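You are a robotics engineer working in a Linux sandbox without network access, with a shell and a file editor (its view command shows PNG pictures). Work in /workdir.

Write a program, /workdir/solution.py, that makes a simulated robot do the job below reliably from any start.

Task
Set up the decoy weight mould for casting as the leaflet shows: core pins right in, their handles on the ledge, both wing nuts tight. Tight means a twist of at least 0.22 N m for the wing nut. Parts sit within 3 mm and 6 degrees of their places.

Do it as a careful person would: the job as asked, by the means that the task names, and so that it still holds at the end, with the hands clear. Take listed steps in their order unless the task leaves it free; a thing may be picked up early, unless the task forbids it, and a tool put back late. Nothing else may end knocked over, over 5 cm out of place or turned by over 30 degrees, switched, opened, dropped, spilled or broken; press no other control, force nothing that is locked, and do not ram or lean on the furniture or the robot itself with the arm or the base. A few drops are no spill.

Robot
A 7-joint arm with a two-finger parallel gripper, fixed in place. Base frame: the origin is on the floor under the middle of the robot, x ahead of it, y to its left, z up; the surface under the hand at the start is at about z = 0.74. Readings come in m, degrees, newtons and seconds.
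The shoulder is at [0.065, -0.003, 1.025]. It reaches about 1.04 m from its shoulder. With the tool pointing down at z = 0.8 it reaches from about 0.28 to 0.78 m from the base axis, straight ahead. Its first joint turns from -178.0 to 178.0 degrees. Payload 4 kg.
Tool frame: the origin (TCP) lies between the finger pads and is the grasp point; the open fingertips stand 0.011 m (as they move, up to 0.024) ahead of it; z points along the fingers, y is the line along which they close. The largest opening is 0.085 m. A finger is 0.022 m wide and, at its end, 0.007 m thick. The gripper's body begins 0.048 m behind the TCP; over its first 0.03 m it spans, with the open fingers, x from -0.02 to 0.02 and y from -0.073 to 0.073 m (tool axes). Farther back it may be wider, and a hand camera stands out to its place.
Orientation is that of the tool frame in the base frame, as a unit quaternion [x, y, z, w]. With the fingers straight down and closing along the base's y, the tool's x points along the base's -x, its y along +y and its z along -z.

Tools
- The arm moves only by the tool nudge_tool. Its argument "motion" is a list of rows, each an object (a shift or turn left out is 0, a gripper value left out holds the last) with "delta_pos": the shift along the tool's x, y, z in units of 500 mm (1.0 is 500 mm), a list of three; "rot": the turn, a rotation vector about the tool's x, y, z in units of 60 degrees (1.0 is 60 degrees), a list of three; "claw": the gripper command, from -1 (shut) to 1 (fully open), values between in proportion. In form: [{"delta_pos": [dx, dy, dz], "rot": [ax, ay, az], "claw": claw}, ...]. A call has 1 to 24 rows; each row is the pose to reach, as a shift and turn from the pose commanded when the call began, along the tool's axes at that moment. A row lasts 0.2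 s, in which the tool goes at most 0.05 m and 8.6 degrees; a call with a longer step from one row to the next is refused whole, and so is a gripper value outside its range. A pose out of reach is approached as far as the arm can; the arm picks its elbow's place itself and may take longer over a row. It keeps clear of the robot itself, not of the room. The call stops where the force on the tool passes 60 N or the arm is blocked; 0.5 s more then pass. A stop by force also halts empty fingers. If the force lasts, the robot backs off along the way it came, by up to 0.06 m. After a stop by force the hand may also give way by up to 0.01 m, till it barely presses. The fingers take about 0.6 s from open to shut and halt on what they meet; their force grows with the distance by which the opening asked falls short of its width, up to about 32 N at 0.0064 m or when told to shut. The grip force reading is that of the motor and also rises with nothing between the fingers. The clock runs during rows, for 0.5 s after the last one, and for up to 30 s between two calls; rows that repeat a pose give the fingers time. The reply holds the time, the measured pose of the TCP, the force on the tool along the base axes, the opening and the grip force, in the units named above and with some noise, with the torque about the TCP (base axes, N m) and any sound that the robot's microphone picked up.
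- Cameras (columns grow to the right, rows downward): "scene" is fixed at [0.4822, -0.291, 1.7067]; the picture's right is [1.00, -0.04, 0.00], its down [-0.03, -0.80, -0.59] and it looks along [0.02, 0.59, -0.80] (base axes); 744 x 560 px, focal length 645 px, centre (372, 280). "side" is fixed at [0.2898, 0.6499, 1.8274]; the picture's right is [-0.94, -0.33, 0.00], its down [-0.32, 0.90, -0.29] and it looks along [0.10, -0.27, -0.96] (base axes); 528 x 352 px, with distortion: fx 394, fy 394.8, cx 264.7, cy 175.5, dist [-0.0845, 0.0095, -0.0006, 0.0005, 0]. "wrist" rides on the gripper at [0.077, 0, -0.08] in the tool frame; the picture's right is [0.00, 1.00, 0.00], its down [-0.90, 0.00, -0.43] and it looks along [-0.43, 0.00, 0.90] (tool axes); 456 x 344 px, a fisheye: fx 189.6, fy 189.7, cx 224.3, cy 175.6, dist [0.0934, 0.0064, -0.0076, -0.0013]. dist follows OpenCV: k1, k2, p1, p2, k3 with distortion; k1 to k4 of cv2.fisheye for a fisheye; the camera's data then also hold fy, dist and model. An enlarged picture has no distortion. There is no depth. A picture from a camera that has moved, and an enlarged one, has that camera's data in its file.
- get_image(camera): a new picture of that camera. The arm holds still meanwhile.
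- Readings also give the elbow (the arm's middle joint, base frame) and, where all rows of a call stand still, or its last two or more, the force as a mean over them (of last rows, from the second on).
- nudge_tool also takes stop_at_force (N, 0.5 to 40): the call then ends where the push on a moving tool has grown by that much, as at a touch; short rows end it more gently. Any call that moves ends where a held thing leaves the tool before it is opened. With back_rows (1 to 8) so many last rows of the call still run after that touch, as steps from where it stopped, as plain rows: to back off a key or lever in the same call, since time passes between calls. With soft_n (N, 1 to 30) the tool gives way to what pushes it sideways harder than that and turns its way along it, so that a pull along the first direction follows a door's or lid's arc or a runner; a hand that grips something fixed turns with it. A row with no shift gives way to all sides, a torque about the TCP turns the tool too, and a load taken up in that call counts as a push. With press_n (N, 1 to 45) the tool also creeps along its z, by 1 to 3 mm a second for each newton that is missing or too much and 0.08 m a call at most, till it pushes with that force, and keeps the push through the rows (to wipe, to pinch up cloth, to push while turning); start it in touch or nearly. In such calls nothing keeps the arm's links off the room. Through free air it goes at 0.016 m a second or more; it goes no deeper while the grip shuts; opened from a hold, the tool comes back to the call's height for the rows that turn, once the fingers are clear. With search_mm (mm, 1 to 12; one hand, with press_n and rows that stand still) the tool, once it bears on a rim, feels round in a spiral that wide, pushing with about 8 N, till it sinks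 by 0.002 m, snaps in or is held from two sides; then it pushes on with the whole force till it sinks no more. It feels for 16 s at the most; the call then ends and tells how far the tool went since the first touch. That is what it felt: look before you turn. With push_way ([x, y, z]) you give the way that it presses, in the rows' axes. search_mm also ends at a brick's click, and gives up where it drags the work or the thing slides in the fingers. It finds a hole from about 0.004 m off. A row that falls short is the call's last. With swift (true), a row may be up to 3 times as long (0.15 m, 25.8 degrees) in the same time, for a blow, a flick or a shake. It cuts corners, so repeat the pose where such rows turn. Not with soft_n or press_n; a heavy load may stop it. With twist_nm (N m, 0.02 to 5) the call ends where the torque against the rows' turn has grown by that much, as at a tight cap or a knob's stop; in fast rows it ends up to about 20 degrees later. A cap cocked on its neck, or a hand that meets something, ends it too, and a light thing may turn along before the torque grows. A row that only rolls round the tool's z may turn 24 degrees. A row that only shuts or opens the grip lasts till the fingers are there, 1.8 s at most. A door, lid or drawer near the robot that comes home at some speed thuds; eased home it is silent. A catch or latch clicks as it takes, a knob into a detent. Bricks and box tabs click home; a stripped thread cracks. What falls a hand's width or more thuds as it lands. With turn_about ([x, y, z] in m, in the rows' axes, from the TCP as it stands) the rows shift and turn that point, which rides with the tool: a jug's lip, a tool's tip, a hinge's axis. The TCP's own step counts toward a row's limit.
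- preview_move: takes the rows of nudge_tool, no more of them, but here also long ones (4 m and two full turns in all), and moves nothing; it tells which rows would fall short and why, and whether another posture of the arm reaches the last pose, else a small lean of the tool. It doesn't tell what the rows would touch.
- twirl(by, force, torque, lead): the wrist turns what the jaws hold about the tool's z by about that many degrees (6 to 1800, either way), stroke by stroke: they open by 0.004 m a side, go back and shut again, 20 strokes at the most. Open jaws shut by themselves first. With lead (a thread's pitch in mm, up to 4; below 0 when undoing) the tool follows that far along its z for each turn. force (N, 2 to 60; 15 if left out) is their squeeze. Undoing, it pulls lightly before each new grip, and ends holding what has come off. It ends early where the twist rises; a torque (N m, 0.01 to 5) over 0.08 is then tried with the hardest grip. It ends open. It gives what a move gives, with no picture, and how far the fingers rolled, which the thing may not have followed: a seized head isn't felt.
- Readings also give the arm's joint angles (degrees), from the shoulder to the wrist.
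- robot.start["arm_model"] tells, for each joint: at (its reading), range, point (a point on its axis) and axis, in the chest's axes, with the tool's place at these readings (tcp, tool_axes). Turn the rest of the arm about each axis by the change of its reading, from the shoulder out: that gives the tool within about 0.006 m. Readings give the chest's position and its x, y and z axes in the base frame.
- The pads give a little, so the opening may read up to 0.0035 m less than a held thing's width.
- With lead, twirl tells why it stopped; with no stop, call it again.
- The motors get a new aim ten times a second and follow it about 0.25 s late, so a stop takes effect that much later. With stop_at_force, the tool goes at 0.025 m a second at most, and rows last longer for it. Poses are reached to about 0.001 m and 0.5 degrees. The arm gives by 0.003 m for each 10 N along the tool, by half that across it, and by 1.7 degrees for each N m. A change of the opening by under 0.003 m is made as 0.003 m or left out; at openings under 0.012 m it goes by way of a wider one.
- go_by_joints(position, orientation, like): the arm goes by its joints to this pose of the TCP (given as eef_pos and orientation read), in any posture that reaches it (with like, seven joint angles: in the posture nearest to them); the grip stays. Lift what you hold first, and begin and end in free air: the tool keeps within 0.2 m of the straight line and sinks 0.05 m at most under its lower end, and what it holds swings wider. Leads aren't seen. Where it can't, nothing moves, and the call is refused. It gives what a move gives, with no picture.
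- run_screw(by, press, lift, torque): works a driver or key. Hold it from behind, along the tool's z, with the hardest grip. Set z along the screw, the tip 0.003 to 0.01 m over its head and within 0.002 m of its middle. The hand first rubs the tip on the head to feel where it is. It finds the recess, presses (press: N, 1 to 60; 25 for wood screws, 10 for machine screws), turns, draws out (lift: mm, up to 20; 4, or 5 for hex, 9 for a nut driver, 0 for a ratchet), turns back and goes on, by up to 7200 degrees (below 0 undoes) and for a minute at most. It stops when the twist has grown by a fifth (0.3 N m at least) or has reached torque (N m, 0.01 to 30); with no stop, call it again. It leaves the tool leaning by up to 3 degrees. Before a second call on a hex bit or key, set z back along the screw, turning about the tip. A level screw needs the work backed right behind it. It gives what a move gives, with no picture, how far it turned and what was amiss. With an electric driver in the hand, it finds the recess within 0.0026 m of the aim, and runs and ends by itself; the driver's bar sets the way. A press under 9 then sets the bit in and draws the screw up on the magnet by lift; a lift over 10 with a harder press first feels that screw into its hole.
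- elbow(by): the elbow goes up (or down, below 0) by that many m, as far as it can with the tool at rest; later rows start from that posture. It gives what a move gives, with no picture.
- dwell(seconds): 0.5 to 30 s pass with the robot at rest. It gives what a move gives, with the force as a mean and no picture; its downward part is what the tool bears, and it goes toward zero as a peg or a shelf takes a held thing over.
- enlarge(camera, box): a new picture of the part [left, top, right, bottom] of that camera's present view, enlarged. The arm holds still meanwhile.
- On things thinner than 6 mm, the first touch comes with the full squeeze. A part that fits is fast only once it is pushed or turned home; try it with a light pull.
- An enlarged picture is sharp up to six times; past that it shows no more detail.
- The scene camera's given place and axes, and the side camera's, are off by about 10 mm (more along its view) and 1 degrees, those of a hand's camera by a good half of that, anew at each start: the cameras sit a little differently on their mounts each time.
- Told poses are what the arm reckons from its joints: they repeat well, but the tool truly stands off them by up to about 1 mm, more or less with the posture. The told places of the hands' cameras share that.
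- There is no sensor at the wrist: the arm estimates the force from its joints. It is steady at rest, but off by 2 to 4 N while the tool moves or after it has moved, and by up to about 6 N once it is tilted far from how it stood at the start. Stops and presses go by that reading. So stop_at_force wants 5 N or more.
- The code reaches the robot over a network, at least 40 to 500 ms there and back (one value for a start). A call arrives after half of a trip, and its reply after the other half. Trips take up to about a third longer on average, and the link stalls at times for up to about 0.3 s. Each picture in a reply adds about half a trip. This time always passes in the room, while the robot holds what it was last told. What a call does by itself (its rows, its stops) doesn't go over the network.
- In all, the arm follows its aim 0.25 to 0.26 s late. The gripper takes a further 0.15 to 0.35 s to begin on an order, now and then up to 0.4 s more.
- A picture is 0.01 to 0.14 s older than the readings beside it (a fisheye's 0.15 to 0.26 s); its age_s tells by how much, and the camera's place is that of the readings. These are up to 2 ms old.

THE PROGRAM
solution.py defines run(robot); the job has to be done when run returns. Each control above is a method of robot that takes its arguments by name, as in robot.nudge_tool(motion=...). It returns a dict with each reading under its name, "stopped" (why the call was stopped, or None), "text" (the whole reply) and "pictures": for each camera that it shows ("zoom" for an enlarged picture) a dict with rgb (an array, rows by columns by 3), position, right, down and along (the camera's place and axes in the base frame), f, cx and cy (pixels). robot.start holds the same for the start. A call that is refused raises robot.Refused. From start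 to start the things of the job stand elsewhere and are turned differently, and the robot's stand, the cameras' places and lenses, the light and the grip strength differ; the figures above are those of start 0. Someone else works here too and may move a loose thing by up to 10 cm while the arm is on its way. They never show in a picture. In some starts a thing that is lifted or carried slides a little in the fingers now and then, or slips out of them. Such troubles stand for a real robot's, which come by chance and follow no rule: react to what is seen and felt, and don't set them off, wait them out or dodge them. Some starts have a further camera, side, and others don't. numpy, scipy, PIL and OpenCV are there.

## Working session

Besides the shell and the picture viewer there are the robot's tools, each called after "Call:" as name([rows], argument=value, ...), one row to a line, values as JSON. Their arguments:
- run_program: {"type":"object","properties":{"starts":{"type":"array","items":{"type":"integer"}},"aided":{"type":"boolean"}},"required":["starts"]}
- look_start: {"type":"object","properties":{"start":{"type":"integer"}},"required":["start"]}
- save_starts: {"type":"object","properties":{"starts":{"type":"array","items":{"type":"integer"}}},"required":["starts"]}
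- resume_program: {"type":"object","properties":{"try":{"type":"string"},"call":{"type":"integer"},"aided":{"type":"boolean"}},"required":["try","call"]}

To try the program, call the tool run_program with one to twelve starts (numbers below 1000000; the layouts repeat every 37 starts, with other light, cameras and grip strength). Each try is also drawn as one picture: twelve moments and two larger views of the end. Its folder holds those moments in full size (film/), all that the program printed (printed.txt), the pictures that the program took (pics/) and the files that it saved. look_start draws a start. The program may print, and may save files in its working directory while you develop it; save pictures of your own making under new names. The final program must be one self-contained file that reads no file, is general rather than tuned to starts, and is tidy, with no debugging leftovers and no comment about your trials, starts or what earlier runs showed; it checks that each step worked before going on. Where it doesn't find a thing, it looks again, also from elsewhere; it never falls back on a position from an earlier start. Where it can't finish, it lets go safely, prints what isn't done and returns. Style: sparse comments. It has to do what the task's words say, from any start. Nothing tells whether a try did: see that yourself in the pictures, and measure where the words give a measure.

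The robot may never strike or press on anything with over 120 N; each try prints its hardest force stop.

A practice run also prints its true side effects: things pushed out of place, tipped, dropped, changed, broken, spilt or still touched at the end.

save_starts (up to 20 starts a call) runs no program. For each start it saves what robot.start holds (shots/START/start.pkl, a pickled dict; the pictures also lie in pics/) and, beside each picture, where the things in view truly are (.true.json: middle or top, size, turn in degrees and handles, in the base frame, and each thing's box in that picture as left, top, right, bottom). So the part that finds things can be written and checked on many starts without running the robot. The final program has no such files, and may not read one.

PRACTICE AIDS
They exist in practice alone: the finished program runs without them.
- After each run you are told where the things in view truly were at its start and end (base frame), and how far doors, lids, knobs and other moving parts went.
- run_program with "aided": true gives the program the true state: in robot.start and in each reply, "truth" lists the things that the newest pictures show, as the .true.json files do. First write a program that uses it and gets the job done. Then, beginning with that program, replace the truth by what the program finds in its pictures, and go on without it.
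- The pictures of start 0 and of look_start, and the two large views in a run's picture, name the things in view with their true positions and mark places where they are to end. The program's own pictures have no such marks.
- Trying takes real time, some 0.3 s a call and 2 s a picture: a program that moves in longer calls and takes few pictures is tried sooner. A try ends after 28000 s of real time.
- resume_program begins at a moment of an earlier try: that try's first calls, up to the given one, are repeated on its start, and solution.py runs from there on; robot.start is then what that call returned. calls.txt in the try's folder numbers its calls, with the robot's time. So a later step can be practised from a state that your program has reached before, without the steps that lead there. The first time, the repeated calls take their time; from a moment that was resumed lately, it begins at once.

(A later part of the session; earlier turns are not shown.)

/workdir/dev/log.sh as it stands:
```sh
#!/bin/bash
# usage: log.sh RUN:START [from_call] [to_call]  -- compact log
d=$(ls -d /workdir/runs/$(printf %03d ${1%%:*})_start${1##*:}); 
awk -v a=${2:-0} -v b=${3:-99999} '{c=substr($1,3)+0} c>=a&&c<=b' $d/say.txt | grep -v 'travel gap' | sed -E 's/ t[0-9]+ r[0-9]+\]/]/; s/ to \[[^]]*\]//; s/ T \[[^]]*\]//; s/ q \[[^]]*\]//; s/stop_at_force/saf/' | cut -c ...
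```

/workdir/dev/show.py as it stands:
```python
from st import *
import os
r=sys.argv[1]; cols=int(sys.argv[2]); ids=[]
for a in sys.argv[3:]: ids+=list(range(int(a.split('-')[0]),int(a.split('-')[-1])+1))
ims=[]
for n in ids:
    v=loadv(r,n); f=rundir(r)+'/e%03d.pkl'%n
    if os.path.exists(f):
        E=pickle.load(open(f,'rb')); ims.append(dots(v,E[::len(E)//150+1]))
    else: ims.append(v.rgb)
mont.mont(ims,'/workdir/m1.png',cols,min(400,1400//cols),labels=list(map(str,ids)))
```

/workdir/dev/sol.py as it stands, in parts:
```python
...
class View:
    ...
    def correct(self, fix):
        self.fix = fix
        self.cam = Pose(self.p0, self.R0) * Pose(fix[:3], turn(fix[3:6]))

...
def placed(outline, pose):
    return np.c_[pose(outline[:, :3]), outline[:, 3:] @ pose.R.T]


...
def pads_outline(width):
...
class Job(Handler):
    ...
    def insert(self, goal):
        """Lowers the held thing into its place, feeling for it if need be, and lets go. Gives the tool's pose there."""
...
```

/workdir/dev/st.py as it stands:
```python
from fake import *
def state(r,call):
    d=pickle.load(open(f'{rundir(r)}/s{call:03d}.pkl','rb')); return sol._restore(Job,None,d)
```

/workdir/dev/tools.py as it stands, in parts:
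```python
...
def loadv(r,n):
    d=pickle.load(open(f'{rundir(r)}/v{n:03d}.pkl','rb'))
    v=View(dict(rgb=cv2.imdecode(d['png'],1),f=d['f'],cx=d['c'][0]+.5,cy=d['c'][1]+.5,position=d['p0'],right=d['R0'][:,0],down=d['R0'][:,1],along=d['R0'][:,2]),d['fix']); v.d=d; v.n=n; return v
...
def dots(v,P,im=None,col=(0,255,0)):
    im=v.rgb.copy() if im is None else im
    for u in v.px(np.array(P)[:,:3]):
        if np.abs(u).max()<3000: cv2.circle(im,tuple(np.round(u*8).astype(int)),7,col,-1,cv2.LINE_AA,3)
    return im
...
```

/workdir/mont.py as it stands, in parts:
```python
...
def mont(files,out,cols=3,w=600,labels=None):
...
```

View /workdir/m1.png

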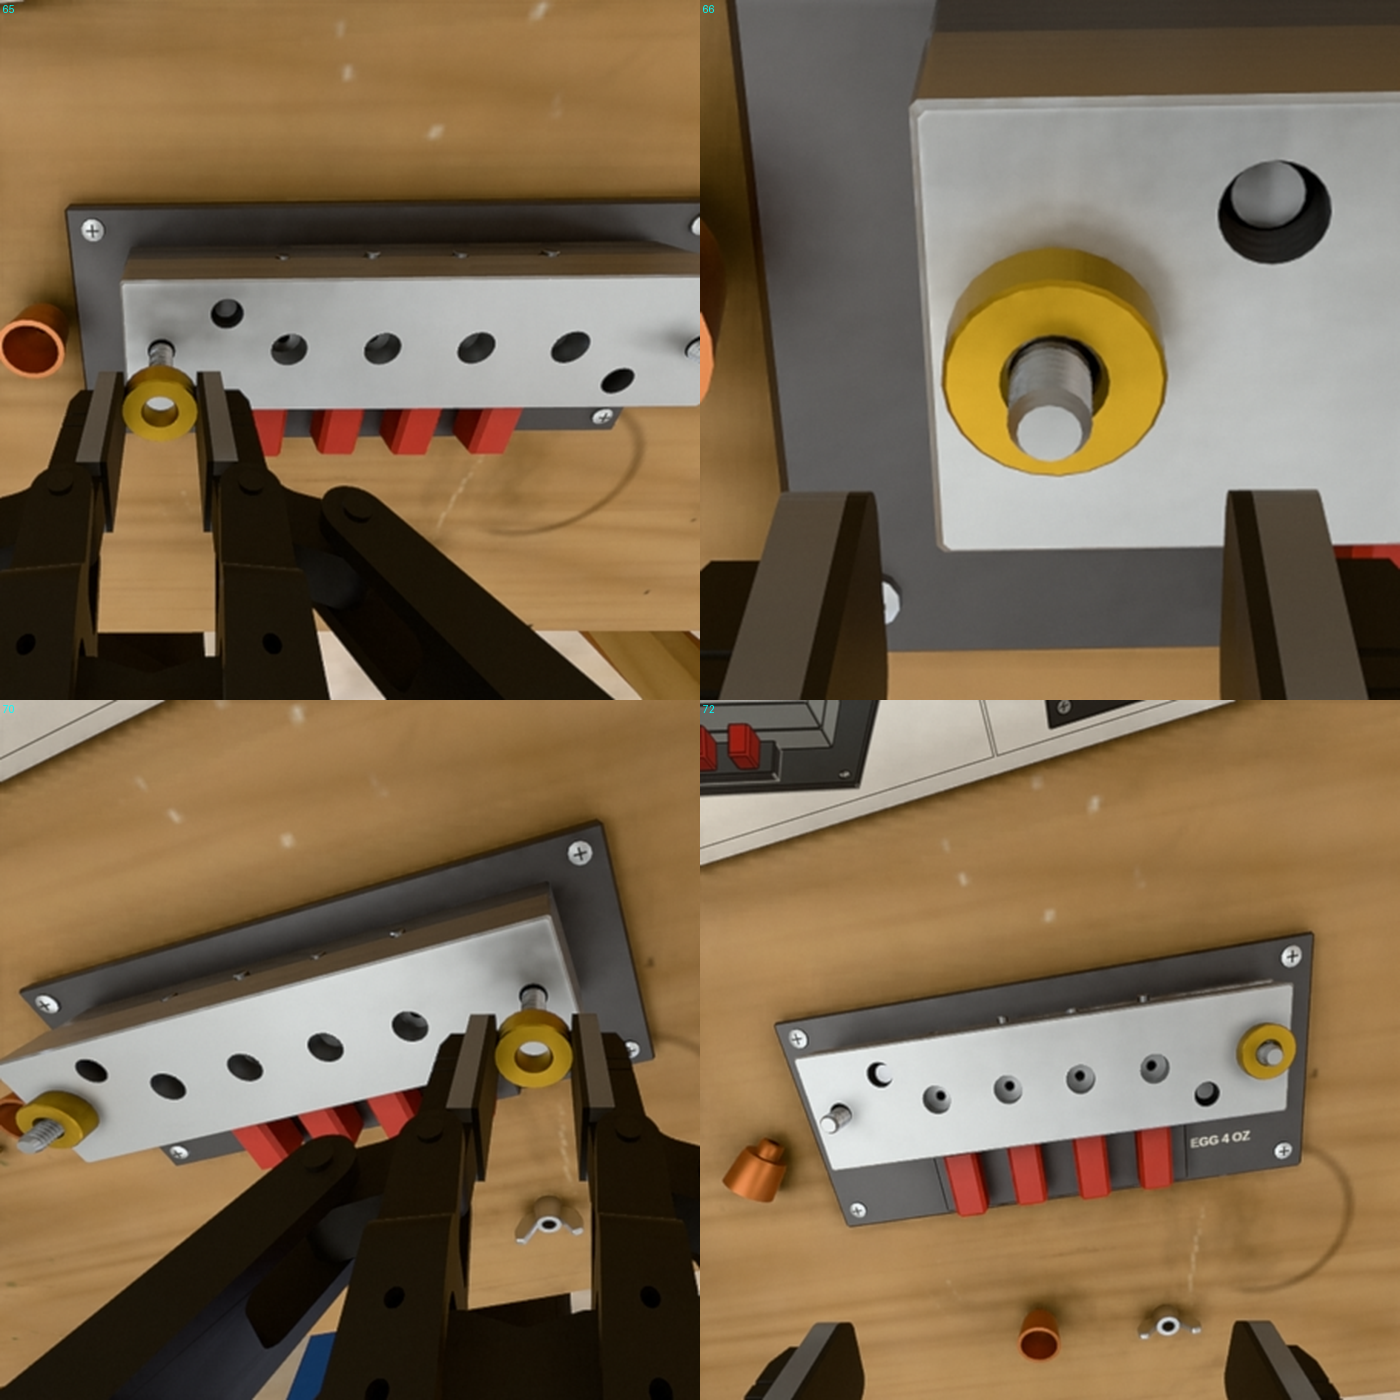

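```bash
cd /workdir; ls runs/059_start434 | grep '^s[0-9]' | tr '\n' ' '; echo; ls runs/059_start443 | grep '^s[0-9]' | tr '\n' ' '; echo; grep -n "mould top" runs/059_start434/say.txt | head -20 | cut -c1-200; W=200 dev/log.sh 59:434 185 230
```

```text
s016.pkl s065.pkl s072.pkl s086.pkl s093.pkl s103.pkl s111.pkl s121.pkl s129.pkl s139.pkl s147.pkl s171.pkl s178.pkl s208.pkl s225.pkl s229.pkl s250.pkl s272.pkl s281.pkl 
s015.pkl s043.pkl s050.pkl s064.pkl s071.pkl s080.pkl s087.pkl s097.pkl s105.pkl s115.pkl s122.pkl s133.pkl s141.pkl s170.pkl s177.pkl s187.pkl s194.pkl s204.pkl s211.pkl s220.pkl s297.pkl s349.pkl s401.pkl s453.pkl 
44:[c28 t72 r177] scan 12 [('mould top', 0, [1.0, 0.77], [2.2, 2.1, -1.0]), ('brass collar', 0, [1.0, 0.8], [2.5, -1.0, -1.0])]
47:[c30 t76 r191] scan 13 [('mould top', 0, [0.98, 0.79], [0.6, 0.1, -1.0])]
269:[c188 t393 r561] scan 65 [('mould top', 0, [1.0, 0.75], [1.5, 0.9, -1.0])]
273:[c190 t396 r564] standoff 66 mould top snap 0.7899 both [-0.07,0.08,0.98,0.,0.,0.25] 0.8683 ('truth', [-1.5, -0.9, 1.0], -161.0, 0)
283:[c199 t418 r591] scan 67 [('mould top', 0, [1.0, 0.85], [-133.7, -110.9, -1.0]), ('brass collar', 0, [1.0, 0.75], [0.1, -1.2, -1.0])]
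284:[c199 t418 r591] plan mould top lean 8 slack 0.018 cost 1.165
287:[c201 t422 r595] standoff 68 mould top snap 0.8439 both [0.17,0.03,-0.06,0.,0.,0.65] 0.7979 ('truth', [-1.3, -0.1, 1.0], -119.0, 0)
297:[c209 t443 r626] in hand 69 mould top [-1.94,-1.05,-0.25] [-0.,0.1,-0.5] 0.6921 ('truth', [-0.8, 2.7, 0.6], 136.0, 0)
303:[c214 t449 r637] in hand 71 mould top [0.35,-1.3,-0.] [-0.,0.3,-0.5] 0.6916 ('truth', [0.8, 0.8, 1.4], 136.0, 1)
310:[c220 t458 r654] in hand 73 mould top [-0.14,-1.5,1.28] [-0.1,7.3,-0.8] 0.7508 ('truth', [1.8, 0.7, -0.1], 136.0, 7)
317:[c225 t467 r669] TROUBLE a mould top would not go in
323:[c229 t475 r677] TROUBLE a mould top slipped out of the fingers
327:[c231 t478 r687] patch 75 mould top 5535 [0.5727,0.2574,0.747]
331:[c233 t485 r698] patch 76 mould top 6008 [0.5768,0.2705,0.747]
332:[c233 t485 r702] gather mould top width 0.06961 z 0.02 lean 0 slack 0.012
346:[c243 t513 r730] patch 77 mould top 6523 [0.5655,0.2708,0.747]
347:[c243 t513 r738] gather mould top width 0.06413 z 0.028 lean 37 slack 0.02
357:[c250 t541 r757] TROUBLE a mould top slipped out of the fingers
362:[c253 t547 r769] patch 78 mould top 8648 [0.5437,0.2934,0.747]
363:[c253 t547 r777] gather mould top width 0.06752 z 0.024 lean -22 slack 0.012
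[c185] sight 63 [0.25,-0.4,0.89,0.2,-0.08,0.56] 0.509
[c185] confirm 63 core pin 0 [-1.18,0.11,-0.15] 0.8333 0.8 [-0.7,-0.,0.7] ('truth', [-1.9, -0.9, 1.0], -46.0, 0)
[c186] sight 64 [0.27,0.42,0.13,-0.01,0.16,-0.08] 0.4062
[c186] confirm 64 core pin 0 [0.76,0.28,-0.03] 0.7444 0.8 [0.7,0.8,0.1] ('truth', [-0.8, -0.5, 0.9], -44.0, 0)
[c187] rows 11  err [-0.7,-2.5,-1.] [-0.1,0.3,-0.2] F [0.16,0.23,-3.19] w 0.0851  
[c188] scan 65 [('mould top', 0, [1.0, 0.75], [1.5, 0.9, -1.0])]
[c188] draw 0.5634 19 (-0.075, 0) None
[c189] rows 3  err [-1.2,-1.,1.5] [-0.1,0.1,-0.1] F [-0.4,-0.54,-2.84] w 0.0704  
[c190] standoff 66 mould top snap 0.7899 both [-0.07,0.08,0.98,0.,0.,0.25] 0.8683 ('truth', [-1.5, -0.9, 1.0], -161.0, 0)
[c191] rows 2  err [-2.1,-1.2,-0.3] [0.4,0.2,-0.1] F [-0.1,-0.1,-2.] w 0.0704  
[c192] rows 9 {'saf': 8} err [0.5,-0.5,0.3] [-0.1,0.2,-0.1] F [0.,-0.2,-2.1] w 0.0704  
[c193] rows 3  err [1.,0.,1.5] [-0.1,-0.4,-0.1] F [-0.83,2.34,-2.3] w 0.052  
[c194] rows 19 {'saf': 25} err [-0.5,-0.4,-1.1] [-0.1,0.4,0.] F [-1.2,2.1,-0.5] w 0.052  
[c195] rows 3  err [-0.4,-0.4,-0.1] [-0.,0.3,0.] F [-0.64,1.19,-2.43] w 0.0699  
[c196] rows 1  err [0.,0.,0.] [0.,0.,0.] F [-0.4,0.9,-2.2] w 0.0699  
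[c197] rows 3  err [-0.1,-0.2,-0.7] [-0.1,0.1,0.] F [-0.8,0.3,-1.6] w 0.0697  
[c198] rows 10  err [0.,0.6,0.6] [-0.1,-0.1,0.1] F [-1.45,-0.01,-1.87] w 0.0851  
[c199] scan 67 [('mould top', 0, [1.0, 0.85], [-133.7, -110.9, -1.0]), ('brass collar', 0, [1.0, 0.75], [0.1, -1.2, -1.0])]
[c199] plan mould top lean 8 slack 0.018 cost 1.165
[c200] rows 9  err [0.3,-2.,-0.6] [0.4,0.4,-0.4] F [-0.67,-0.24,-0.68] w 0.0704  
[c201] standoff 68 mould top snap 0.8439 both [0.17,0.03,-0.06,0.,0.,0.65] 0.7979 ('truth', [-1.3, -0.1, 1.0], -119.0, 0)
[c202] rows 3  err [-1.4,0.1,0.4] [-0.3,0.1,-0.] F [0.58,-0.82,-2.32] w 0.0704  
[c203] rows 5 {'saf': 8} err [0.5,-0.5,-0.2] [0.2,-0.,0.] F [-1.8,-1.,-1.4] w 0.0704  
[c204] rows 3  err [0.1,0.2,-0.2] [0.2,0.1,0.] F [-1.99,-0.82,-0.9] w 0.052  
[c204] gripped 0.052 off [0.22,-0.02,0.25]
[c205] rows 5 {'saf': 20} err [0.7,0.4,-0.3] [0.,0.,0.] F [-1.2,0.4,-7.6] w 0.052  
[c206] rows 24  err [-0.9,-1.4,-0.1] [0.1,0.,0.2] F [-0.2,-0.4,-7.1] w 0.052  
[c207] rows 24  err [-0.8,-1.1,-0.2] [-0.1,0.,0.3] F [-1.1,0.7,-9.3] w 0.052  
[c208] rows 7  err [-0.8,-1.,0.3] [0.,-0.2,0.1] F [-0.24,0.15,-7.35] w 0.052  
[c209] in hand 69 mould top [-1.94,-1.05,-0.25] [-0.,0.1,-0.5] 0.6921 ('truth', [-0.8, 2.7, 0.6], 136.0, 0)
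[c210] sight 70 [-0.37,-0.01,0.15,-0.13,-0.09,-0.57] 0.29
[c211] rows 4  err [-0.2,-1.8,0.3] [0.2,0.2,0.2] F [0.9,-0.6,-6.6] w 0.052  
[c212] rows 23 {'saf': 7} err [0.3,-1.4,38.1] [-0.,0.3,-0.5] F [-1.6,-1.1,-7.3] w 0.052 stopped in row 5: the force on the tool changed by as much as was asked 
[c212] down [0.88,-1.13,37.22] 0.03706
[c213] rows 2  err [0.,-0.1,-0.5] [-0.1,-0.2,0.1] F [0.5,0.8,-7.1] w 0.052  
[c214] in hand 71 mould top [0.35,-1.3,-0.] [-0.,0.3,-0.5] 0.6916 ('truth', [0.8, 0.8, 1.4], 136.0, 1)
[c215] sight 72 [-0.25,0.15,0.01,-0.17,-0.13,-0.53] 0.3235
[c216] rows 4  err [-0.8,-2.5,0.1] [-0.1,0.3,0.1] F [-0.3,-0.4,-8.4] w 0.052  
[c217] rows 23 {'saf': 7} err [-0.9,0.1,29.8] [0.,0.1,-0.1] F [-0.2,0.7,-7.2] w 0.052 stopped in row 9: the force on the tool changed by as much as was asked 
[c217] down [-0.98,-0.65,28.82] 0.02881
[c218] rows 19 {'saf': 18} err [0.6,0.8,36.3] [-0.1,-0.1,0.4] F [-3.6,-0.7,-4.9] w 0.052 stopped in row 8: the force on the tool changed by as much as was asked 
[c219] rows 4  err [-1.1,0.7,-1.9] [0.3,0.,-0.] F [-3.8,1.,-8.7] w 0.052  
[c220] in hand 73 mould top [-0.14,-1.5,1.28] [-0.1,7.3,-0.8] 0.7508 ('truth', [1.8, 0.7, -0.1], 136.0, 7)
[c221] sight 74 [-0.58,0.01,-0.64,-0.55,-0.72,-0.58] 0.3492
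[c222] rows 4  err [2.,-3.8,1.4] [-0.3,0.1,-0.6] F [-0.2,0.3,-6.7] w 0.052  
[c223] rows 23 {'saf': 7} err [-0.5,0.2,29.6] [0.1,-0.2,-0.2] F [-1.3,0.3,-4.9] w 0.052 stopped in row 10: the force on the tool changed by as much as was asked 
[c223] down [-0.88,-0.44,27.97] 0.02861
[c224] rows 19 {'saf': 18} err [0.,0.,36.6] [0.,0.,0.] F [-1.7,0.,-2.9] w 0.052 stopped in row 8: the force on the tool changed by as much as was asked 
[c225] rows 4  err [-0.1,0.6,-0.8] [0.3,-0.,-0.1] F [-1.8,0.5,-6.4] w 0.052  
[c225] TROUBLE a mould top would not go in
[c226] elbow [40.9,58.3,21.9,50.3,-18.5,74.3,-68.]
[c227] rows 24  err [14.1,144.9,56.] [-0.,-0.1,-27.5] F [0.4,1.1,-2.] w 0 stopped in row 5: the held thing left the tool 
[c228] rows 3  err [0.,0.,-0.1] [-0.1,0.1,-0.] F [-0.27,1.61,-2.31] w 0  
[c229] rows 10  err [-0.5,0.2,-0.3] [0.1,-0.,0.] F [-1.26,0.55,-2.28] w 0  
[c229] TROUBLE a mould top slipped out of the fingers
[c230] rows 12  err [0.6,-0.6,-0.4] [0.1,0.,-0.1] F [-0.63,-0.1,-0.05] w 0.0851  
```

```bash
cd /workdir; grep -E "in hand|down|fix" runs/059_start434/say.txt | cut -c1-170 | head -40; echo; grep -h "in hand.*mould top" runs/0[3-5]*/say.txt | sed -E 's/.*mould top //' | awk -F'[][,]' '{print $3, $8}' | sort -g | awk '{printf "%s/%s ", $1,$2}'
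```

```text
[c14 t31 r28] fix 0.5455 [-4.3,-2.,-16.5,0.2,-3.1,-8.5,-10.3,29.5,-2.7,-0.3,-0.9,135.9]
[c14 t31 r28] fix 0.5455 [-4.4,-2.9,-14.6,0.3,-2.9,-8.6,-10.3,29.5,-4.8,-0.3,-1.,136.1]
[c14 t31 r28] fix 0.5568 [-4.3,-1.3,-18.,0.3,-3.4,-8.,-10.3,29.5,-1.,-0.3,-1.,135.3]
[c14 t31 r28] fix 0.5568 [-4.3,-2.9,-14.6,0.3,-3.3,-8.1,-10.3,29.5,-4.8,-0.3,-1.,135.5]
[c14 t31 r28] fix 0.5568 [-4.300e+00,-9.000e-01,-1.890e+01,3.000e-01,-3.200e+00,-8.400e+00,-1.030e+01,2.950e+01,-1.000e-01,-3.000e-01,-1.000e+00,1.358e+02]
[c66 t174 r340] in hand 26 guide pin [0.25,0.52,0.49] [0.4,-0.6,0.] 0.4578 ('truth', [-0.3, 0.2, 0.9], 66.0, 1)
[c69 t180 r346] down [0.54,0.51,-0.06] 0.000311
[c87 t214 r385] in hand 33 guide pin [-0.17,0.48,0.05] [0.2,-0.8,0.] 0.3623 ('truth', [-0.9, -0.2, 1.6], -75.0, 2)
[c90 t220 r390] down [0.5,-0.69,-0.55] -0.0006217
[c104 t247 r416] in hand 38 core pin [0.21,-0.11,1.14] [0.1,-0.2,0.1] 0.5123 ('truth', [0.1, -0.5, -0.1], -44.0, 1)
[c107 t252 r421] down [-0.15,0.67,0.84] 0.001062
[c122 t280 r447] in hand 43 core pin [-0.17,0.89,0.46] [0.2,0.3,-0.6] 0.6538 ('truth', [-1.1, -1.2, -0.1], -44.0, 0)
[c125 t285 r452] down [-0.,-0.,1.22] 0.001471
[c140 t314 r482] in hand 48 core pin [-0.18,0.87,0.4] [0.3,0.3,-0.7] 0.6299 ('truth', [-0.3, -0.6, 0.6], -44.0, 0)
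[c143 t319 r487] down [-0.04,-0.55,0.88] 0.001219
[c172 t376 r540] in hand 55 core pin [0.37,-0.31,3.84] [0.,-1.6,-0.3] 0.4782 ('truth', [1.8, 1.1, -0.3], -44.0, 0)
[c175 t381 r545] down [1.24,-2.41,-1.3] -0.001029
[c209 t443 r626] in hand 69 mould top [-1.94,-1.05,-0.25] [-0.,0.1,-0.5] 0.6921 ('truth', [-0.8, 2.7, 0.6], 136.0, 0)
[c212 t448 r634] down [0.88,-1.13,37.22] 0.03706
[c214 t449 r637] in hand 71 mould top [0.35,-1.3,-0.] [-0.,0.3,-0.5] 0.6916 ('truth', [0.8, 0.8, 1.4], 136.0, 1)
[c217 t454 r646] down [-0.98,-0.65,28.82] 0.02881
[c220 t458 r654] in hand 73 mould top [-0.14,-1.5,1.28] [-0.1,7.3,-0.8] 0.7508 ('truth', [1.8, 0.7, -0.1], 136.0, 7)
[c223 t463 r663] down [-0.88,-0.44,27.97] 0.02861

-1.5/-0.8 -1.3/-0.5 -1.05/-0.5 -0.4/0. -0.38/0.1 -0.35/-0.1 -0.26/0.1 -0.22/0.1 -0.21/0.1 -0.17/0.1 -0.17/0.3 -0.13/-0.1 -0.13/0.1 -0.12/-0.1 -0.12/-0.2 -0.11/0.3 -0.1/-0. -0.1/-0.3 -0.09/-0. -0.09/-0.3 -0.07/-0. -0.06/0.1 -0.05/0.1 -0.02/-0. -0.02/-0.3 0.01/-0.1 0.02/0.3 0.03/-0. 0.04/0.2 0.05/-0.2 0.05/0. 0.05/0.1 0.06/-0.2 0.11/-0. 0.11/-0.1 0.11/-0.3 0.11/0. 0.12/-0.4 0.15/0.1 0.16/-0.1 0.16/-0.3 0.17/0.5 0.18/-0.2 0.19/-0.4 0.19/0. 0.19/0.4 0.21/0.1 0.22/-0.2 0.25/0.2 0.27/-0.2 0.38/0.1 0.4/0. 0.41/-0.1 0.41/-0.1 0.41/-0.3 0.79/-0.3 
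```

```bash
cd /workdir/dev; python3 show.py 59:434 3 69-74
```

```text
(no output)
```

View /workdir/m1.png

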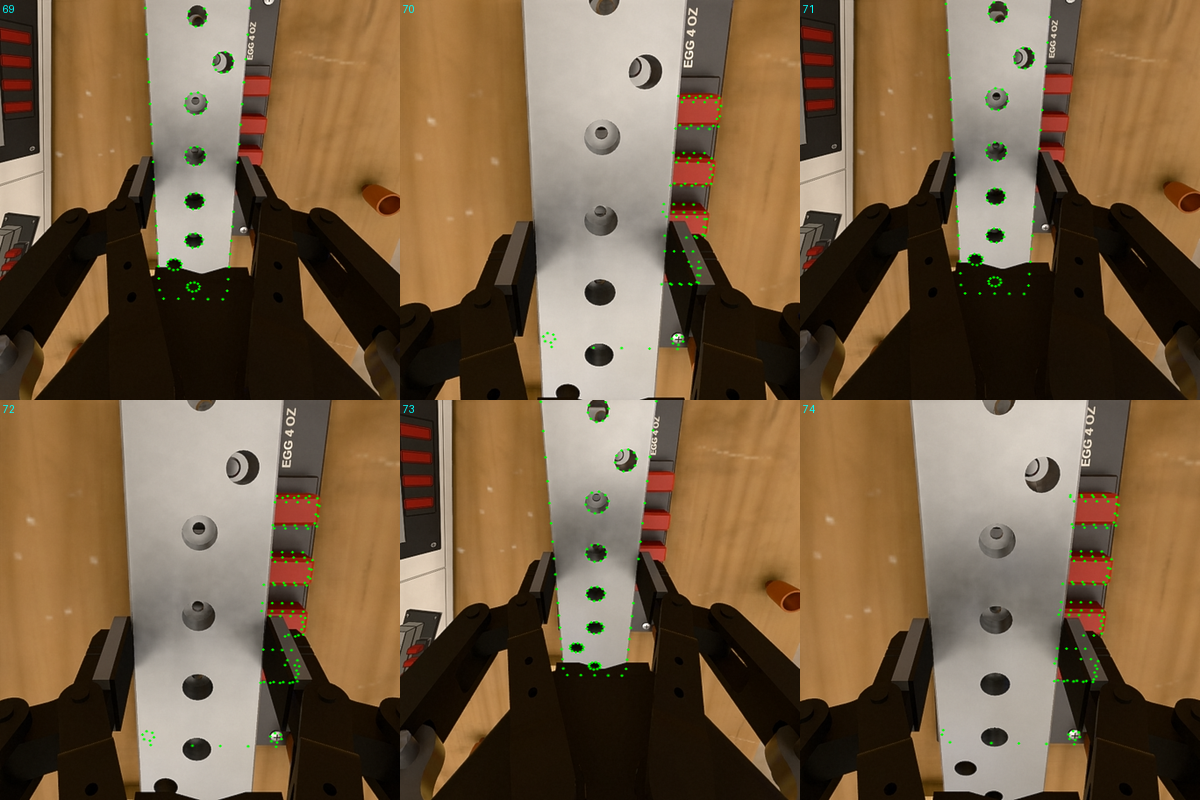

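```bash
cd /workdir; for k in "guide pin" "core pin" "brass collar" "wing nut" "pouring cup"; do grep -h "in hand.*$k" runs/05[7-9]*/say.txt | sed -E "s/.*$k //" | awk -F'[][,]' -v k="$k" '{s+=$3; q+=$3*$3; n++; if($3>m||-$3>m)m=($3>0?$3:-$3)} END{print k, n, s/n, sqrt(q/n), m}'; done; for d in runs/059*; do echo $d $(grep " fix " $d/say.txt | tail -1 | cut -d']' -f2 | cut -c1-70) '|' $(grep "in hand" $d/say.txt | sed -E 's/.*in hand [0-9]+ [a-z ]+//' | awk -F'[][,]' '{printf "%s ", $3}'); done; cat src/f_room.py; cat dev/tools.py
```

```text
guide pin 28 0.08 0.208069 0.52
core pin 54 0.00740741 0.210115 0.89
brass collar 22 -0.0286364 0.212228 0.79
wing nut 20 -0.095 0.303035 0.97
pouring cup 41 0.0456098 0.267313 0.8
runs/059_start429 fix 0.8182 [1.9,-1.1,-9.3,10.3,-9.6,-5.8,-16.5,9.2,-2.8,-0.5,-0.2,5. | 0.26 0.14 0.04 -0.15 -0.04 0.06 0.11 -0.18 -0.08 -0.09 -0.29 0.01 0.24 -0.14 0.16 -0.39
runs/059_start430 fix 0.8864 [-0.2,4.6,4.8,-0.1,-1.3,-7.5,13.5,-1.6,-0.4,-0.4,-0.4,-7.3 | -0.01 0.14 -0.07 0.13 -0.13 -0.14 0.05 -0.08 0.03 0. -0.29 -0.05 0.11 0.01 -0.22
runs/059_start431 fix 0.8864 [0.7,2.,-0.9,-0.,2.,7.3,-2.1,-14.2,-0.3,-0.1,-0.2,11.9 | -0.17 -0.11 0.08 0. -0.05 -0.22 -0.26 -0.16 0. -0.22 0.03 0.03 -0.17 -0.08 -0.39
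runs/059_start432 fix 0.9318 [-0.7,5.8,-2.2,3.2,-0.7,4.,23.9,-7.7,-0.5,-0.3,-0.1,14.6 | 0.11 0.15 -0.14 -0.18 0. -0.17 0.16 0.03 0.1 0.03 0.28 -0.08 0.22 0. 0.03
runs/059_start433 fix 0.8636 [0.9,0.6,-7.1,-2.2,-5.6,-1.3,-4.6,-1.4,-0.7,0.3,-0.3,6.7 | 0.04 0.12 0.22 -0.17 0.04 0.28 -0.05 0.06 -0.06 0.05 0.14 0.16 -0.32 0.09 -0.12
runs/059_start434 fix 0.5568 [-4.300e+00,-9.000e-01,-1.890e+01,3.000e-01,-3.200e+00,-8. | 0.52 0.48 -0.11 0.89 0.87 -0.31 -1.05 -1.3 -1.5
runs/059_start435 fix 0.8068 [-3.7,7.1,-7.1,-5.1,0.6,-7.4,-14.3,13.,-1.9,-0.3,-0.3,6.5 | 0.31 0.23 0.11 0.02 -0.02 -0.14 0.79 -0.05 0.38 -0.97 -0.65 0.44 0.46 0.77 0.8
runs/059_start436 fix 0.9773 [-1.7,-0.1,-0.5,-2.5,-10.8,-4.2,22.3,36.1,0.,-0.,0.1,-17.7 | -0.1 -0.14 -0.18 0.06 -0.14 0.04 0.02 -0.01 0.06 0.04 -0.18 0.12 0.44 0.13 0.02
runs/059_start439 fix 0.9545 [1.3,-5.,-14.2,-11.2,3.6,8.7,-9.1,2.3,0.2,0.1,-0.,3.7 | 0.06 -0.18 0.04 -0.03 0.1 0.05 -0.09 -0.79 -0.06 0.15 0.1 -0.2 0.2 -0.13 0.16
runs/059_start441 fix 0.8636 [0.7,4.,11.9,1.6,3.7,-6.1,13.4,31.7,-0.4,0.4,-0.,-7.4 | -0.15 -0.2 -0. 0.05 -0.05 -0.15 0.03 -0.12 0.1 -0.22 0.12 0.07 -0.27 -0.15 -0.07
runs/059_start442 fix 0.9659 [-9.1,4.,2.6,8.6,-2.6,-0.3,41.1,14.6,-0.1,-0.3,-0.,-20.7 | 0.22 -0. 0.05 0.02 0.1 0.01 -0.21 0.26 0.06 -0.05 0.12 -0.1 0.22 0.1 -0.24
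runs/059_start443 fix 0.8864 [3.,-0.5,-2.9,-5.1,-5.4,6.,33.6,3.1,-0.3,-0.2,-0.5,-24.9 | 0.2 0.28 -0.16 0.03 -0.22 -0.06 -0.07 0.04 -0.16
def hand_balls(width):
    """Spheres (x, y, z, radius) that fill the hand at this opening."""
    tip, y = fingertip(width), width / 2
    balls = [(0, 0, -0.075, 0.027), (-0.038, 0, -0.125, 0.024), (0.08, 0, -0.095, 0.027), (0, 0, -HAND, 0.06)]
    balls += [(0, 0, z, 0.04) for z in (-0.11, -0.15, -0.19, -0.24)]
    for s in (-1, 1):
        balls += [(x, s * (y + 0.0033), tip - z, 0.0033) for x in (-0.0078, 0, 0.0078) for z in (0.0033, 0.009)]
        balls += [(x, s * (y + 0.006), tip - z, 0.006) for x in (-0.006, 0, 0.006) for z in (0.015, 0.025, 0.035)]
        balls += [(x, s * (y + 0.018), tip - 0.052, 0.014) for x in (-0.006, 0.006)]
        balls += [(0, s * 0.052, -0.065, 0.021), (0.058, s * 0.025, -0.16, 0.028)]
    return np.array(balls)


def fingers(tool, width):
    """The fingers as solids, for what they hide."""
    tip, y = fingertip(width), width / 2
    return [part.at(tool) for s in PAIR for part in (box(0.0115, 0.004, tip - 0.04, tip, (0, s * (y + 0.0035))),
                                                     box(0.0115, 0.007, tip - 0.04, tip - 0.01, (0, s * (y + 0.007))),
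                                                     box(0.02, 0.018, -0.07, tip - 0.037, (0, s * (y + 0.016))))]


def clearance(poses, balls, solids, floor=-1.0):
    """The least gap, at each pose, between the spheres and the solids or the floor."""
    points = np.stack([pose(balls[:, :3]) for pose in poses])
    gap = points[..., 2] - floor
    for solid in solids:
        gap = np.minimum(gap, solid.distance(points))
    return (gap - balls[:, 3]).min(1)


def within_reach(pose):
    """The pose, moved towards or away from the robot just as far as the arm needs."""
    out = wrist_of(pose) - SHOULDER
    r = np.hypot(*out[:2])
    limits = np.sqrt(np.maximum(np.array([0.265, REACH + 0.002]) ** 2 - out[2] ** 2, 0.18 ** 2))
    return pose.shifted((np.clip(r, *limits) - r) * heading(bearing(out)))


def gap_between(a, b):
    """How far the hand and what it holds go, at the most, from pose a to pose b."""
    return max(np.linalg.norm(b.p - a.p), 0.1 * angle_between(a, b))


def spaced(poses, step):
    """Poses along the same way, but evenly spread: a step or 8 degrees apart at the most."""
    cost = np.cumsum([0] + [max(gap_between(a, b) / step, angle_between(a, b) / (8 * DEG), 1e-6)
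                            for a, b in zip(poses, poses[1:])])
    marks = np.interp(np.linspace(0, cost[-1], int(cost[-1]) + 2), cost, np.arange(len(poses)))
    return [between(poses[int(t)], poses[int(t) + 1], t % 1) for t in marks.clip(0, len(poses) - 1.000001)]


def route(start, goal, roll, bow):
    """Poses from the start to the goal, round the robot and with an inward bow."""
    (lean0, _), (lean1, roll1) = attitude(start), attitude(goal)
    a, b = start.p - SHOULDER, goal.p - SHOULDER
    yaw0 = bearing(wrist_of(start) - SHOULDER) + roll
    yaw1 = yaw0 + roll1 - roll + wrap(bearing(wrist_of(goal) - SHOULDER) - bearing(wrist_of(start) - SHOULDER))

    def across(t):
        r = np.hypot(*a[:2]) * (1 - t) + np.hypot(*b[:2]) * t - bow * np.sqrt(4 * t * (1 - t))
        p = SHOULDER + r * heading(bearing(a) + t * wrap(bearing(b) - bearing(a))) + (a[2] + t * (b[2] - a[2])) * EZ
        return within_reach(Pose(p, downward(yaw0 + t * (yaw1 - yaw0), lean0 + t * (lean1 - lean0))))

    return spaced([across(t) for t in np.linspace(0, 1, 41)], 0.01)


def lifted(poses, balls, solids, margin, ends):
    """How much each pose must rise for a way between the ends' heights that keeps the margin and is nowhere steep."""
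    along = np.cumsum([0] + [gap_between(a, b) for a, b in zip(poses, poses[1:])])
    rise, close = np.zeros(len(poses)), np.arange(len(poses))
    rise[[0, -1]] = np.maximum(ends - np.array([poses[0].p[2], poses[-1].p[2]]), 0)
    for step in [0.006] * 10 + [0.02] * 5 + [0.2]:
        close = close[clearance([poses[i].shifted(rise[i] * EZ) for i in close], balls, solids) < margin[close]]
        if not len(close):
            break
        rise[close] += step
    return (rise - np.abs(along - along[:, None])).max(1)
import sys,glob,pickle; sys.path[:0]=['/workdir/dev','/workdir']
from sol import *
import sol, mont
sol._STATE['quiet']=True
def rundir(r):
    if r is None: return sorted(glob.glob('/workdir/runs/*'))[-1]
    a=str(r).split(':'); return sorted(glob.glob(f'/workdir/runs/{int(a[0]):03d}_start'+(a[1] if len(a)>1 else '*')))[0]
def loadv(r,n):
    d=pickle.load(open(f'{rundir(r)}/v{n:03d}.pkl','rb'))
    v=View(dict(rgb=cv2.imdecode(d['png'],1),f=d['f'],cx=d['c'][0]+.5,cy=d['c'][1]+.5,position=d['p0'],right=d['R0'][:,0],down=d['R0'][:,1],along=d['R0'][:,2]),d['fix']); v.d=d; v.n=n; return v
def nviews(r): return len(glob.glob(rundir(r)+'/v*.pkl'))
def dots(v,P,im=None,col=(0,255,0)):
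    im=v.rgb.copy() if im is None else im
    for u in v.px(np.array(P)[:,:3]):
        if np.abs(u).max()<3000: cv2.circle(im,tuple(np.round(u*8).astype(int)),7,col,-1,cv2.LINE_AA,3)
    return im
def plane(v,O,A,B,ar,br,res=.0001,step=.005):
    a=np.arange(*ar,res); b=np.arange(*br,res)[::-1]
    P=O+a[None,:,None]*A+b[:,None,None]*B; uv=v.px(P).astype(np.float32)
    im=cv2.remap(v.rgb,uv[...,0],uv[...,1],cv2.INTER_CUBIC); im=(255*(im/255.)**.7).astype(np.uint8)
    for t in np.arange(np.ceil(ar[0]/step),ar[1]/step):
        x=int(round((t*step-ar[0])/res)); im[::4,min(x,im.shape[1]-1)]=(0,255,255); cv2.putText(im,'%g'%round(t*step*1e3),(x+1,10),0,.35,(0,255,0))
    for t in np.arange(np.ceil(br[0]/step),br[1]/step):
        y=len(b)-1-int(round((t*step-br[0])/res)); im[y,::4]=(0,255,255); cv2.putText(im,'%g'%round(t*step*1e3),(0,y-1),0,.35,(0,255,0))
    return im
if __name__=='__main__':
    r=sys.argv[1]; ids=[]
    for a in sys.argv[3:]:
        ids+=list(range(int(a.split('-')[0]),int(a.split('-')[-1])+1))
    cols=int(sys.argv[2]); mont.mont([loadv(r,i).rgb for i in ids],'/workdir/m1.png',cols,min(456,1600//cols),labels=[str(i) for i in ids])
```

```bash
cd /workdir; cat src/b_view.py; head -22 runs/059_start434/say.txt | cut -c1-200; grep -n "def pads_outline" -A14 src/*.py; cat runs/059_start434/printed.txt | tail -5 | cut -c1-300
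```

```text
class View:
    """An undistorted picture; fix corrects the camera's told pose."""

    def __init__(self, picture, fix=None):
        self.rgb = np.ascontiguousarray(picture['rgb'][..., :3], np.uint8)
        self.f = picture['f']
        self.c = np.array([picture['cx'], picture['cy']]) - 0.5
        self.p0 = np.array(picture['position'], float)
        self.R0 = Rotation.from_matrix(np.array([picture[k] for k in ('right', 'down', 'along')]).T).as_matrix()
        self.tool = Pose(self.p0, self.R0) * Pose(CAM_AT, CAM_AXES).inv()
        self.edges = cv2.GaussianBlur(16 * np.sqrt(self.rgb.astype(np.float32) + 4), (0, 0), 0.8)
        self.correct(np.zeros(6) if fix is None else fix)

    def correct(self, fix):
        self.fix = fix
        self.cam = Pose(self.p0, self.R0) * Pose(fix[:3], turn(fix[3:6]))

    def px(self, points):
        q = self.cam.local(points)
        return q[..., :2] / np.maximum(q[..., 2:], 1e-3) * self.f + self.c

    def ray(self, uv):
        return np.insert((np.asarray(uv) - self.c) / self.f, 2, 1, axis=-1) @ self.cam.R.T

    def hit(self, uv, z):
        d = self.ray(uv)
        return self.cam.p + d * (z - self.cam.p[2]) / np.minimum(d[..., 2:], -0.05)

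    def inside(self, uv, margin=0):
        return ((uv >= margin) & (uv <= np.array(self.rgb.shape[1::-1]) - 1 - margin)).all(-1)

    def sample(self, image, uv):
        if not uv.size:
            return np.zeros(uv.shape[:-1] + image.shape[2:])
        uv = np.clip(uv, -9999, 9999).astype(np.float32)
        grid = uv if uv.ndim == 3 else uv[:, None]
        out = cv2.remap(image, grid, None, cv2.INTER_LINEAR, borderMode=cv2.BORDER_REPLICATE)
        return out if uv.ndim == 3 else out[:, 0]

    def covered(self, solids, margin):
        """The pixels that the solids cover, each grown by the margin."""
        mask = np.zeros(self.rgb.shape[:2], np.uint8)
        for solid in solids:
            corners = np.clip(self.px(solid.corners(margin)), -20000, 20000).astype(np.int32)
            cv2.fillConvexPoly(mask, cv2.convexHull(corners), 1)
        return mask > 0

    def seek(self, uv, normal, span):
        """Offset along each normal to the strongest nearby edge, and its strength."""
        t = np.arange(-span - 1, span + 1.01, 0.5)
        profile = self.sample(self.edges, uv[:, None] + t[None, :, None] * normal[:, None])
        slope = np.linalg.norm(profile[:, 2:] - profile[:, :-2], axis=2)
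        t = t[1:-1]
        i = np.argmax((slope * np.exp(-0.5 * (t / span) ** 2))[:, 1:-1], 1) + 1
        a, b, c = (slope[np.arange(len(i)), i + k] for k in (-1, 0, 1))
        offset = t[i] + 0.5 * np.clip(0.5 * (a - c) / np.minimum(a - 2 * b + c, -1e-6), -1, 1)
        return offset, b * (self.inside(uv, 2) & (b >= a) & (b >= c))


class Plan:
    """A view as seen from straight above, true for things at the middle's height."""

    def __init__(self, view, middle, half, step):
        x, y = np.meshgrid(*[np.arange(-int(half / step), int(half / step) + 1) * step] * 2)
        self.points = middle + np.dstack([x, y, 0 * x])
        self.view, self.uv = view, view.px(self.points)
        self.seen = view.inside(self.uv)

    def of(self, image):
        return self.view.sample(image, self.uv)


# An outline is an array of rows: a point on an edge, then the edge's direction.
def arc(centre, r, n=32, start=0.0, end=2 * np.pi, ry=None):
    a = start + (np.arange(n) + 0.5) / n * (end - start)
    ry = r if ry is None else ry
    return np.c_[centre + np.c_[r * np.cos(a), ry * np.sin(a), 0 * a], -r * np.sin(a), ry * np.cos(a), 0 * a]


def segment(a, b, n=12):
    a, b = np.array(a, float), np.array(b, float)
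    return np.c_[a + np.outer((np.arange(n) + 0.5) / n, b - a), np.tile(b - a, (n, 1))]


def placed(outline, pose):
    return np.c_[pose(outline[:, :3]), outline[:, 3:] @ pose.R.T]


def traced(view, outline):
    uv = view.px(outline[:, :3])
    along = view.px(outline[:, :3] + 1e-3 * outline[:, 3:]) - uv
    along /= np.linalg.norm(along, axis=1, keepdims=True) + 1e-12
    return uv, np.c_[along[:, 1], -along[:, 0]]


def fit_edges(views, outlines, sigma, spans=(8, 6, 4, 3, 2, 2), start=None):
    """Finds x so that outlines(x), one per view, lie on edges. Gives x and the share that does."""
    sigma = np.array(sigma, float)
    x = np.zeros(len(sigma)) if start is None else np.array(start, float)
    free = np.nonzero(sigma)[0]
    for span in spans:
        traces = [traced(v, o) for v, o in zip(views, outlines(x))]
        found = [v.seek(uv, normal, span) for v, (uv, normal) in zip(views, traces)]
        visible = np.concatenate([v.inside(uv, 2) for v, (uv, _) in zip(views, traces)])
        uv, normal = (np.vstack(a) for a in zip(*traces))
        offset, strength = (np.concatenate(a) for a in zip(*found))
        J = np.zeros((len(uv), len(free)))
        for column, i in enumerate(free):
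            moved = np.vstack([v.px(o[:, :3]) for v, o in zip(views, outlines(x + 1e-5 * np.eye(len(x))[i]))])
            J[:, column] = ((moved - uv) * normal).sum(1) * sigma[i] / 1e-5
        trust, rest = np.clip(strength / 4 - 0.75, 0, 1), offset
        for k in range(6):
            w = trust / (1 + (rest / max(0.5, 0.5 * span * 0.7 ** k)) ** 2) ** 2
            step = np.linalg.solve(J.T @ (J * w[:, None]) + np.eye(len(free)),
                                   J.T @ (w * offset) - x[free] / sigma[free])
            rest = offset - J @ step
        x[free] += step * sigma[free]
    outlines(x)
    return x, float((trust * (np.abs(rest) < 1.2)).sum() / max(visible.sum(), 0.3 * len(visible), 1))


def fit_pose(views, outline, pose, sigma, spans=(8, 6, 4, 3, 2, 2)):
    """outline(eye) gives a thing's edges, in its own frame, as seen from the point eye."""
    shapes = [outline(pose.local(v.cam.p)) for v in views]
    x, share = fit_edges(views, lambda x: [placed(s, pose.nudged(x)) for s in shapes], sigma, spans)
    return pose.nudged(x), share


def slide(view, outline, span):
    """The shift in pixels, up to span each way, that lays an outline best on edges."""
    uv, normal = traced(view, outline)
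    gx, gy = (cv2.Sobel(view.edges, -1, *d, scale=0.125) for d in ((1, 0), (0, 1)))
    votes = np.zeros((2 * span + 1, 2 * span + 1), np.float32)
    for centre, (nx, ny) in zip(uv[view.inside(uv)], normal[view.inside(uv)]):
        a, b = (cv2.getRectSubPix(g[..., 1].copy(), votes.shape, tuple(centre)) for g in (gx, gy))
        votes += np.minimum(np.abs(a * nx + b * ny), 8)
    return np.array(cv2.minMaxLoc(cv2.GaussianBlur(votes, (0, 0), 1.5))[3]) - span


def snap(view, outline, pose, sigma, reach):
    """Like fit_pose, for a thing that may be as far as reach (m) from the pose, at the same height."""
    edges = placed(outline(pose.local(view.cam.p)), pose)
    if not len(edges):
        return pose, 0.0
    middle = edges[:, :3].mean(0)
    shift = slide(view, edges, int(reach * view.f / np.linalg.norm(middle - view.cam.p)) + 2)
    return fit_pose([view], outline, pose.shifted(view.hit(view.px(middle) + shift, middle[2]) - middle), sigma)
[c1 t6 r3] plain posture [75.5,16.,-1.,88.7,0.5,75.2,-0.2]
[c2 t6 r6] base 0.6254 [0.62,0.325,0.766]
[c2 t6 r7] travel gap [0.15] top 0.2946
[c3 t12 r10] rows 14  to [0.5972,0.3123,0.9305] err [0.1,-0.1,-2.6] [-0.1,0.4,0.1] F [-0.07,1.06,-0.38] T [-0.16,0.12,0.02] w 0.0851 q [13,54,79,5]  
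[c4 t12 r11] base view [0.35, 0.88, 0.36] [0.6036,0.3449,0.7493]
[c4 t12 r11] travel gap [0.05] top 0.1902
[c5 t16 r13] rows 12  to [0.5772,0.3732,0.8696] err [1.7,0.5,0.6] [0.1,0.2,-0.1] F [-0.23,0.28,-0.63] T [0.02,0.07,0.1] w 0.0851 q [27,54,76,-71]  
[c6 t16 r15] base view [0.9, 0.91, 0.9] [0.5988,0.3585,0.7635]
[c7 t18 r16] elbow [44.5,54.4,22.9,53.5,-19.3,75.3,-73.2]
[c7 t18 r16] travel gap [0.09] top 0.1324
[c8 t23 r19] rows 23  to [0.6234,0.3198,0.8696] err [-0.2,0.8,-0.1] [-0.2,-0.,-0.] F [-0.11,-0.98,-2.09] T [0.18,0.17,0.23] w 0.0851 q [-12,49,76,78]  
[c9 t23 r21] base view [0.9, 0.89, 0.89] [0.6082,0.3544,0.7635]
[c9 t23 r21] travel gap [0.05] top 0.1318
[c10 t27 r23] rows 13  to [0.5736,0.3317,0.8499] err [-1.5,1.4,0.7] [0.1,0.1,-0.2] F [-0.2,-0.28,-0.71] T [0.3,-0.04,0.19] w 0.0851 q [5,63,66,2]  
[c11 t27 r24] base view [0.84, 0.87, 0.89] [0.6087,0.3539,0.7638]
[c11 t27 r24] travel gap [0.03] top 0.1416
[c12 t29 r25] rows 5  to [0.508,0.265,0.8791] err [-0.,0.4,0.] [-0.1,0.1,-0.1] F [-0.72,-1.08,-1.83] T [0.16,-0.02,0.18] w 0.0255 q [5,84,59,3]  
[c13 t31 r27] rows 3  to [0.508,0.265,0.8791] err [0.1,0.6,-0.1] [-0.1,0.1,-0.1] F [-0.34,-0.87,-1.88] T [0.15,-0.03,0.18] w 0.0255 q [5,84,59,3]  
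[c14 t31 r28] fix 0.5455 [-4.3,-2.,-16.5,0.2,-3.1,-8.5,-10.3,29.5,-2.7,-0.3,-0.9,135.9]
[c14 t31 r28] fix 0.5455 [-4.4,-2.9,-14.6,0.3,-2.9,-8.6,-10.3,29.5,-4.8,-0.3,-1.,136.1]
[c14 t31 r28] fix 0.5568 [-4.3,-1.3,-18.,0.3,-3.4,-8.,-10.3,29.5,-1.,-0.3,-1.,135.3]
[c14 t31 r28] fix 0.5568 [-4.3,-2.9,-14.6,0.3,-3.3,-8.1,-10.3,29.5,-4.8,-0.3,-1.,135.5]
src/d_spot.py:40:def pads_outline(width):
src/d_spot.py-41-    tip, edges = fingertip(width), []
src/d_spot.py-42-    for s in (-1, 1):
src/d_spot.py-43-        y0, y1, z0, z1 = s * (width / 2 + 0.0015), s * (width / 2 + 0.00657), tip - 0.03755, tip - 0.0035
src/d_spot.py-44-        edges += [segment([0.011, y, z0 + 0.001], [0.011, y, z1 - 0.001], 16) for y in (y0, y1)]
src/d_spot.py-45-        edges += [segment([0.011, y0, z], [0.011, y1, z], 8)[1:-1] for z in (z0, z1)]
src/d_spot.py-46-    return np.vstack(edges)
src/d_spot.py-47-
src/d_spot.py-48-
src/d_spot.py-49-def spot_leaflet(view, mould):
src/d_spot.py-50-    """The pose of the middle of the leaflet's foot, from its white margin."""
src/d_spot.py-51-    tone = tones(view)
src/d_spot.py-52-    white = cv2.GaussianBlur(np.clip(tone[..., 0] - tone[..., 1] - np.abs(tone[..., 2]), 4, 6), (0, 0), 1)
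src/d_spot.py-53-
src/d_spot.py-54-    def rim(inset):
Stopped, as a core pin has left its place. Not fitted: core pin, mould top, brass collar, brass collar, wing nut, wing nut, pouring cup, pouring cup, pouring cup, pouring cup.
```

```bash
cd /workdir; for d in runs/0[3-5]*; do [ -f $d/say.txt ] && grep -q " fix " $d/say.txt && echo $(basename $d) $(grep " fix " $d/say.txt | tail -1 | sed -E 's/.* fix //' | awk -F'[][,]' '{printf "%s z=%.1f dz=%.1f", $1,$4,$10}') n=$(grep -c " fix " $d/say.txt); done | sort -k2 -g | head -30; ls runs/0[3-5]* -d | wc -l
```

```text
049_start375 0.5114 z=7.9 dz=1.6 n=5
032_start232 0.5568 z=-6.5 dz=0.5 n=5
034_start229 0.5568 z=-3.5 dz=0.8 n=5
049_start378 0.5568 z=1.0 dz=0.2 n=5
059_start434 0.5568 z=-18.9 dz=-0.1 n=5
055_start243 0.5909 z=-0.8 dz=1.8 n=5
031_start272 0.6023 z=6.1 dz=0.7 n=5
033_start240 0.6023 z=-14.9 dz=-0.4 n=5
035_start313 0.6136 z=-3.9 dz=-0.4 n=5
038_start302 0.6136 z=-5.3 dz=0.1 n=5
034_start232 0.625 z=-6.3 dz=0.3 n=5
049_start382 0.625 z=-5.6 dz=-0.1 n=5
031_start230 0.6364 z=-1.8 dz=0.3 n=5
033_start232 0.6591 z=-6.2 dz=0.3 n=5
032_start240 0.6818 z=-14.7 dz=-0.6 n=5
034_start240 0.6932 z=-14.8 dz=-0.6 n=5
039_start342 0.7159 z=-4.3 dz=-0.5 n=5
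035_start301 0.8068 z=5.9 dz=0.2 n=1
038_start308 0.8068 z=11.7 dz=-0.4 n=1
038_start311 0.8068 z=-5.3 dz=-0.1 n=3
059_start435 0.8068 z=-7.1 dz=-1.9 n=2
033_start227 0.8182 z=-5.5 dz=0.0 n=1
035_start309 0.8182 z=0.3 dz=0.4 n=1
059_start429 0.8182 z=-9.3 dz=-2.8 n=2
032_start228 0.8409 z=9.4 dz=0.1 n=1
038_start346 0.8523 z=1.5 dz=0.9 n=1
059_start433 0.8636 z=-7.1 dz=-0.7 n=1
059_start441 0.8636 z=11.9 dz=-0.4 n=1
053_start132 0.875 z=14.3 dz=-0.5 n=2
053_start95 0.875 z=2.5 dz=-0.1 n=1
110
```

```bash
cd /workdir/dev; cat > /tmp/a.py <<'E'
import sys; sys.path.insert(0,'/workdir/dev')
from st import *
ims=[];lab=[]
for r in ('59:434','59:435','49:375','49:378','55:243','32:232','34:229','59:436'):
    n=next(n for n in range(1,9) if abs(loadv(r,n).d.get('half',0)-.03)<1e-6)
    v=loadv(r,n); v.correct(loadv(r,n+1).fix); w=v.d['width']
    P=placed(pads_outline(w),v.tool)
    im=(255*(v.rgb/255.)**.5).astype(np.uint8)
    ims.append(dots(v,P,im)); lab.append(f'{r} w={w}')
    print(r,n,w,np.round(v.fix*1e3,1),v.rgb.shape)
mont.mont(ims,'/workdir/m1.png',4,400,labels=lab)
E
python3 /tmp/a.py
```

```text
59:434 5 0.0255 [ -4.3  -1.3 -18.    0.3  -3.4  -8. ] (456, 456, 3)
59:435 5 0.0264 [-3.7  7.1 -7.1 -5.1  0.6 -7.4] (456, 456, 3)
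49:375 5 0.026 [-0.2 -3.4  9.1 -2.8  2.4  3.9] (456, 456, 3)
49:378 5 0.0262 [ -4.8   0.4   1.   -5.2   0.4 -11.1] (456, 456, 3)
55:243 5 0.0262 [-2.6 -3.8  0.4 -4.2  6.4  6.2] (456, 456, 3)
32:232 5 0.0256 [ -1.3   0.4  -6.5   6.6  -1.  -10.2] (456, 456, 3)
34:229 5 0.0263 [-2.1 -0.9 -3.4  3.3  2.5 -3.4] (456, 456, 3)
59:436 5 0.0264 [ -1.7  -0.1  -0.5  -2.5 -10.8  -4.2] (456, 456, 3)
```

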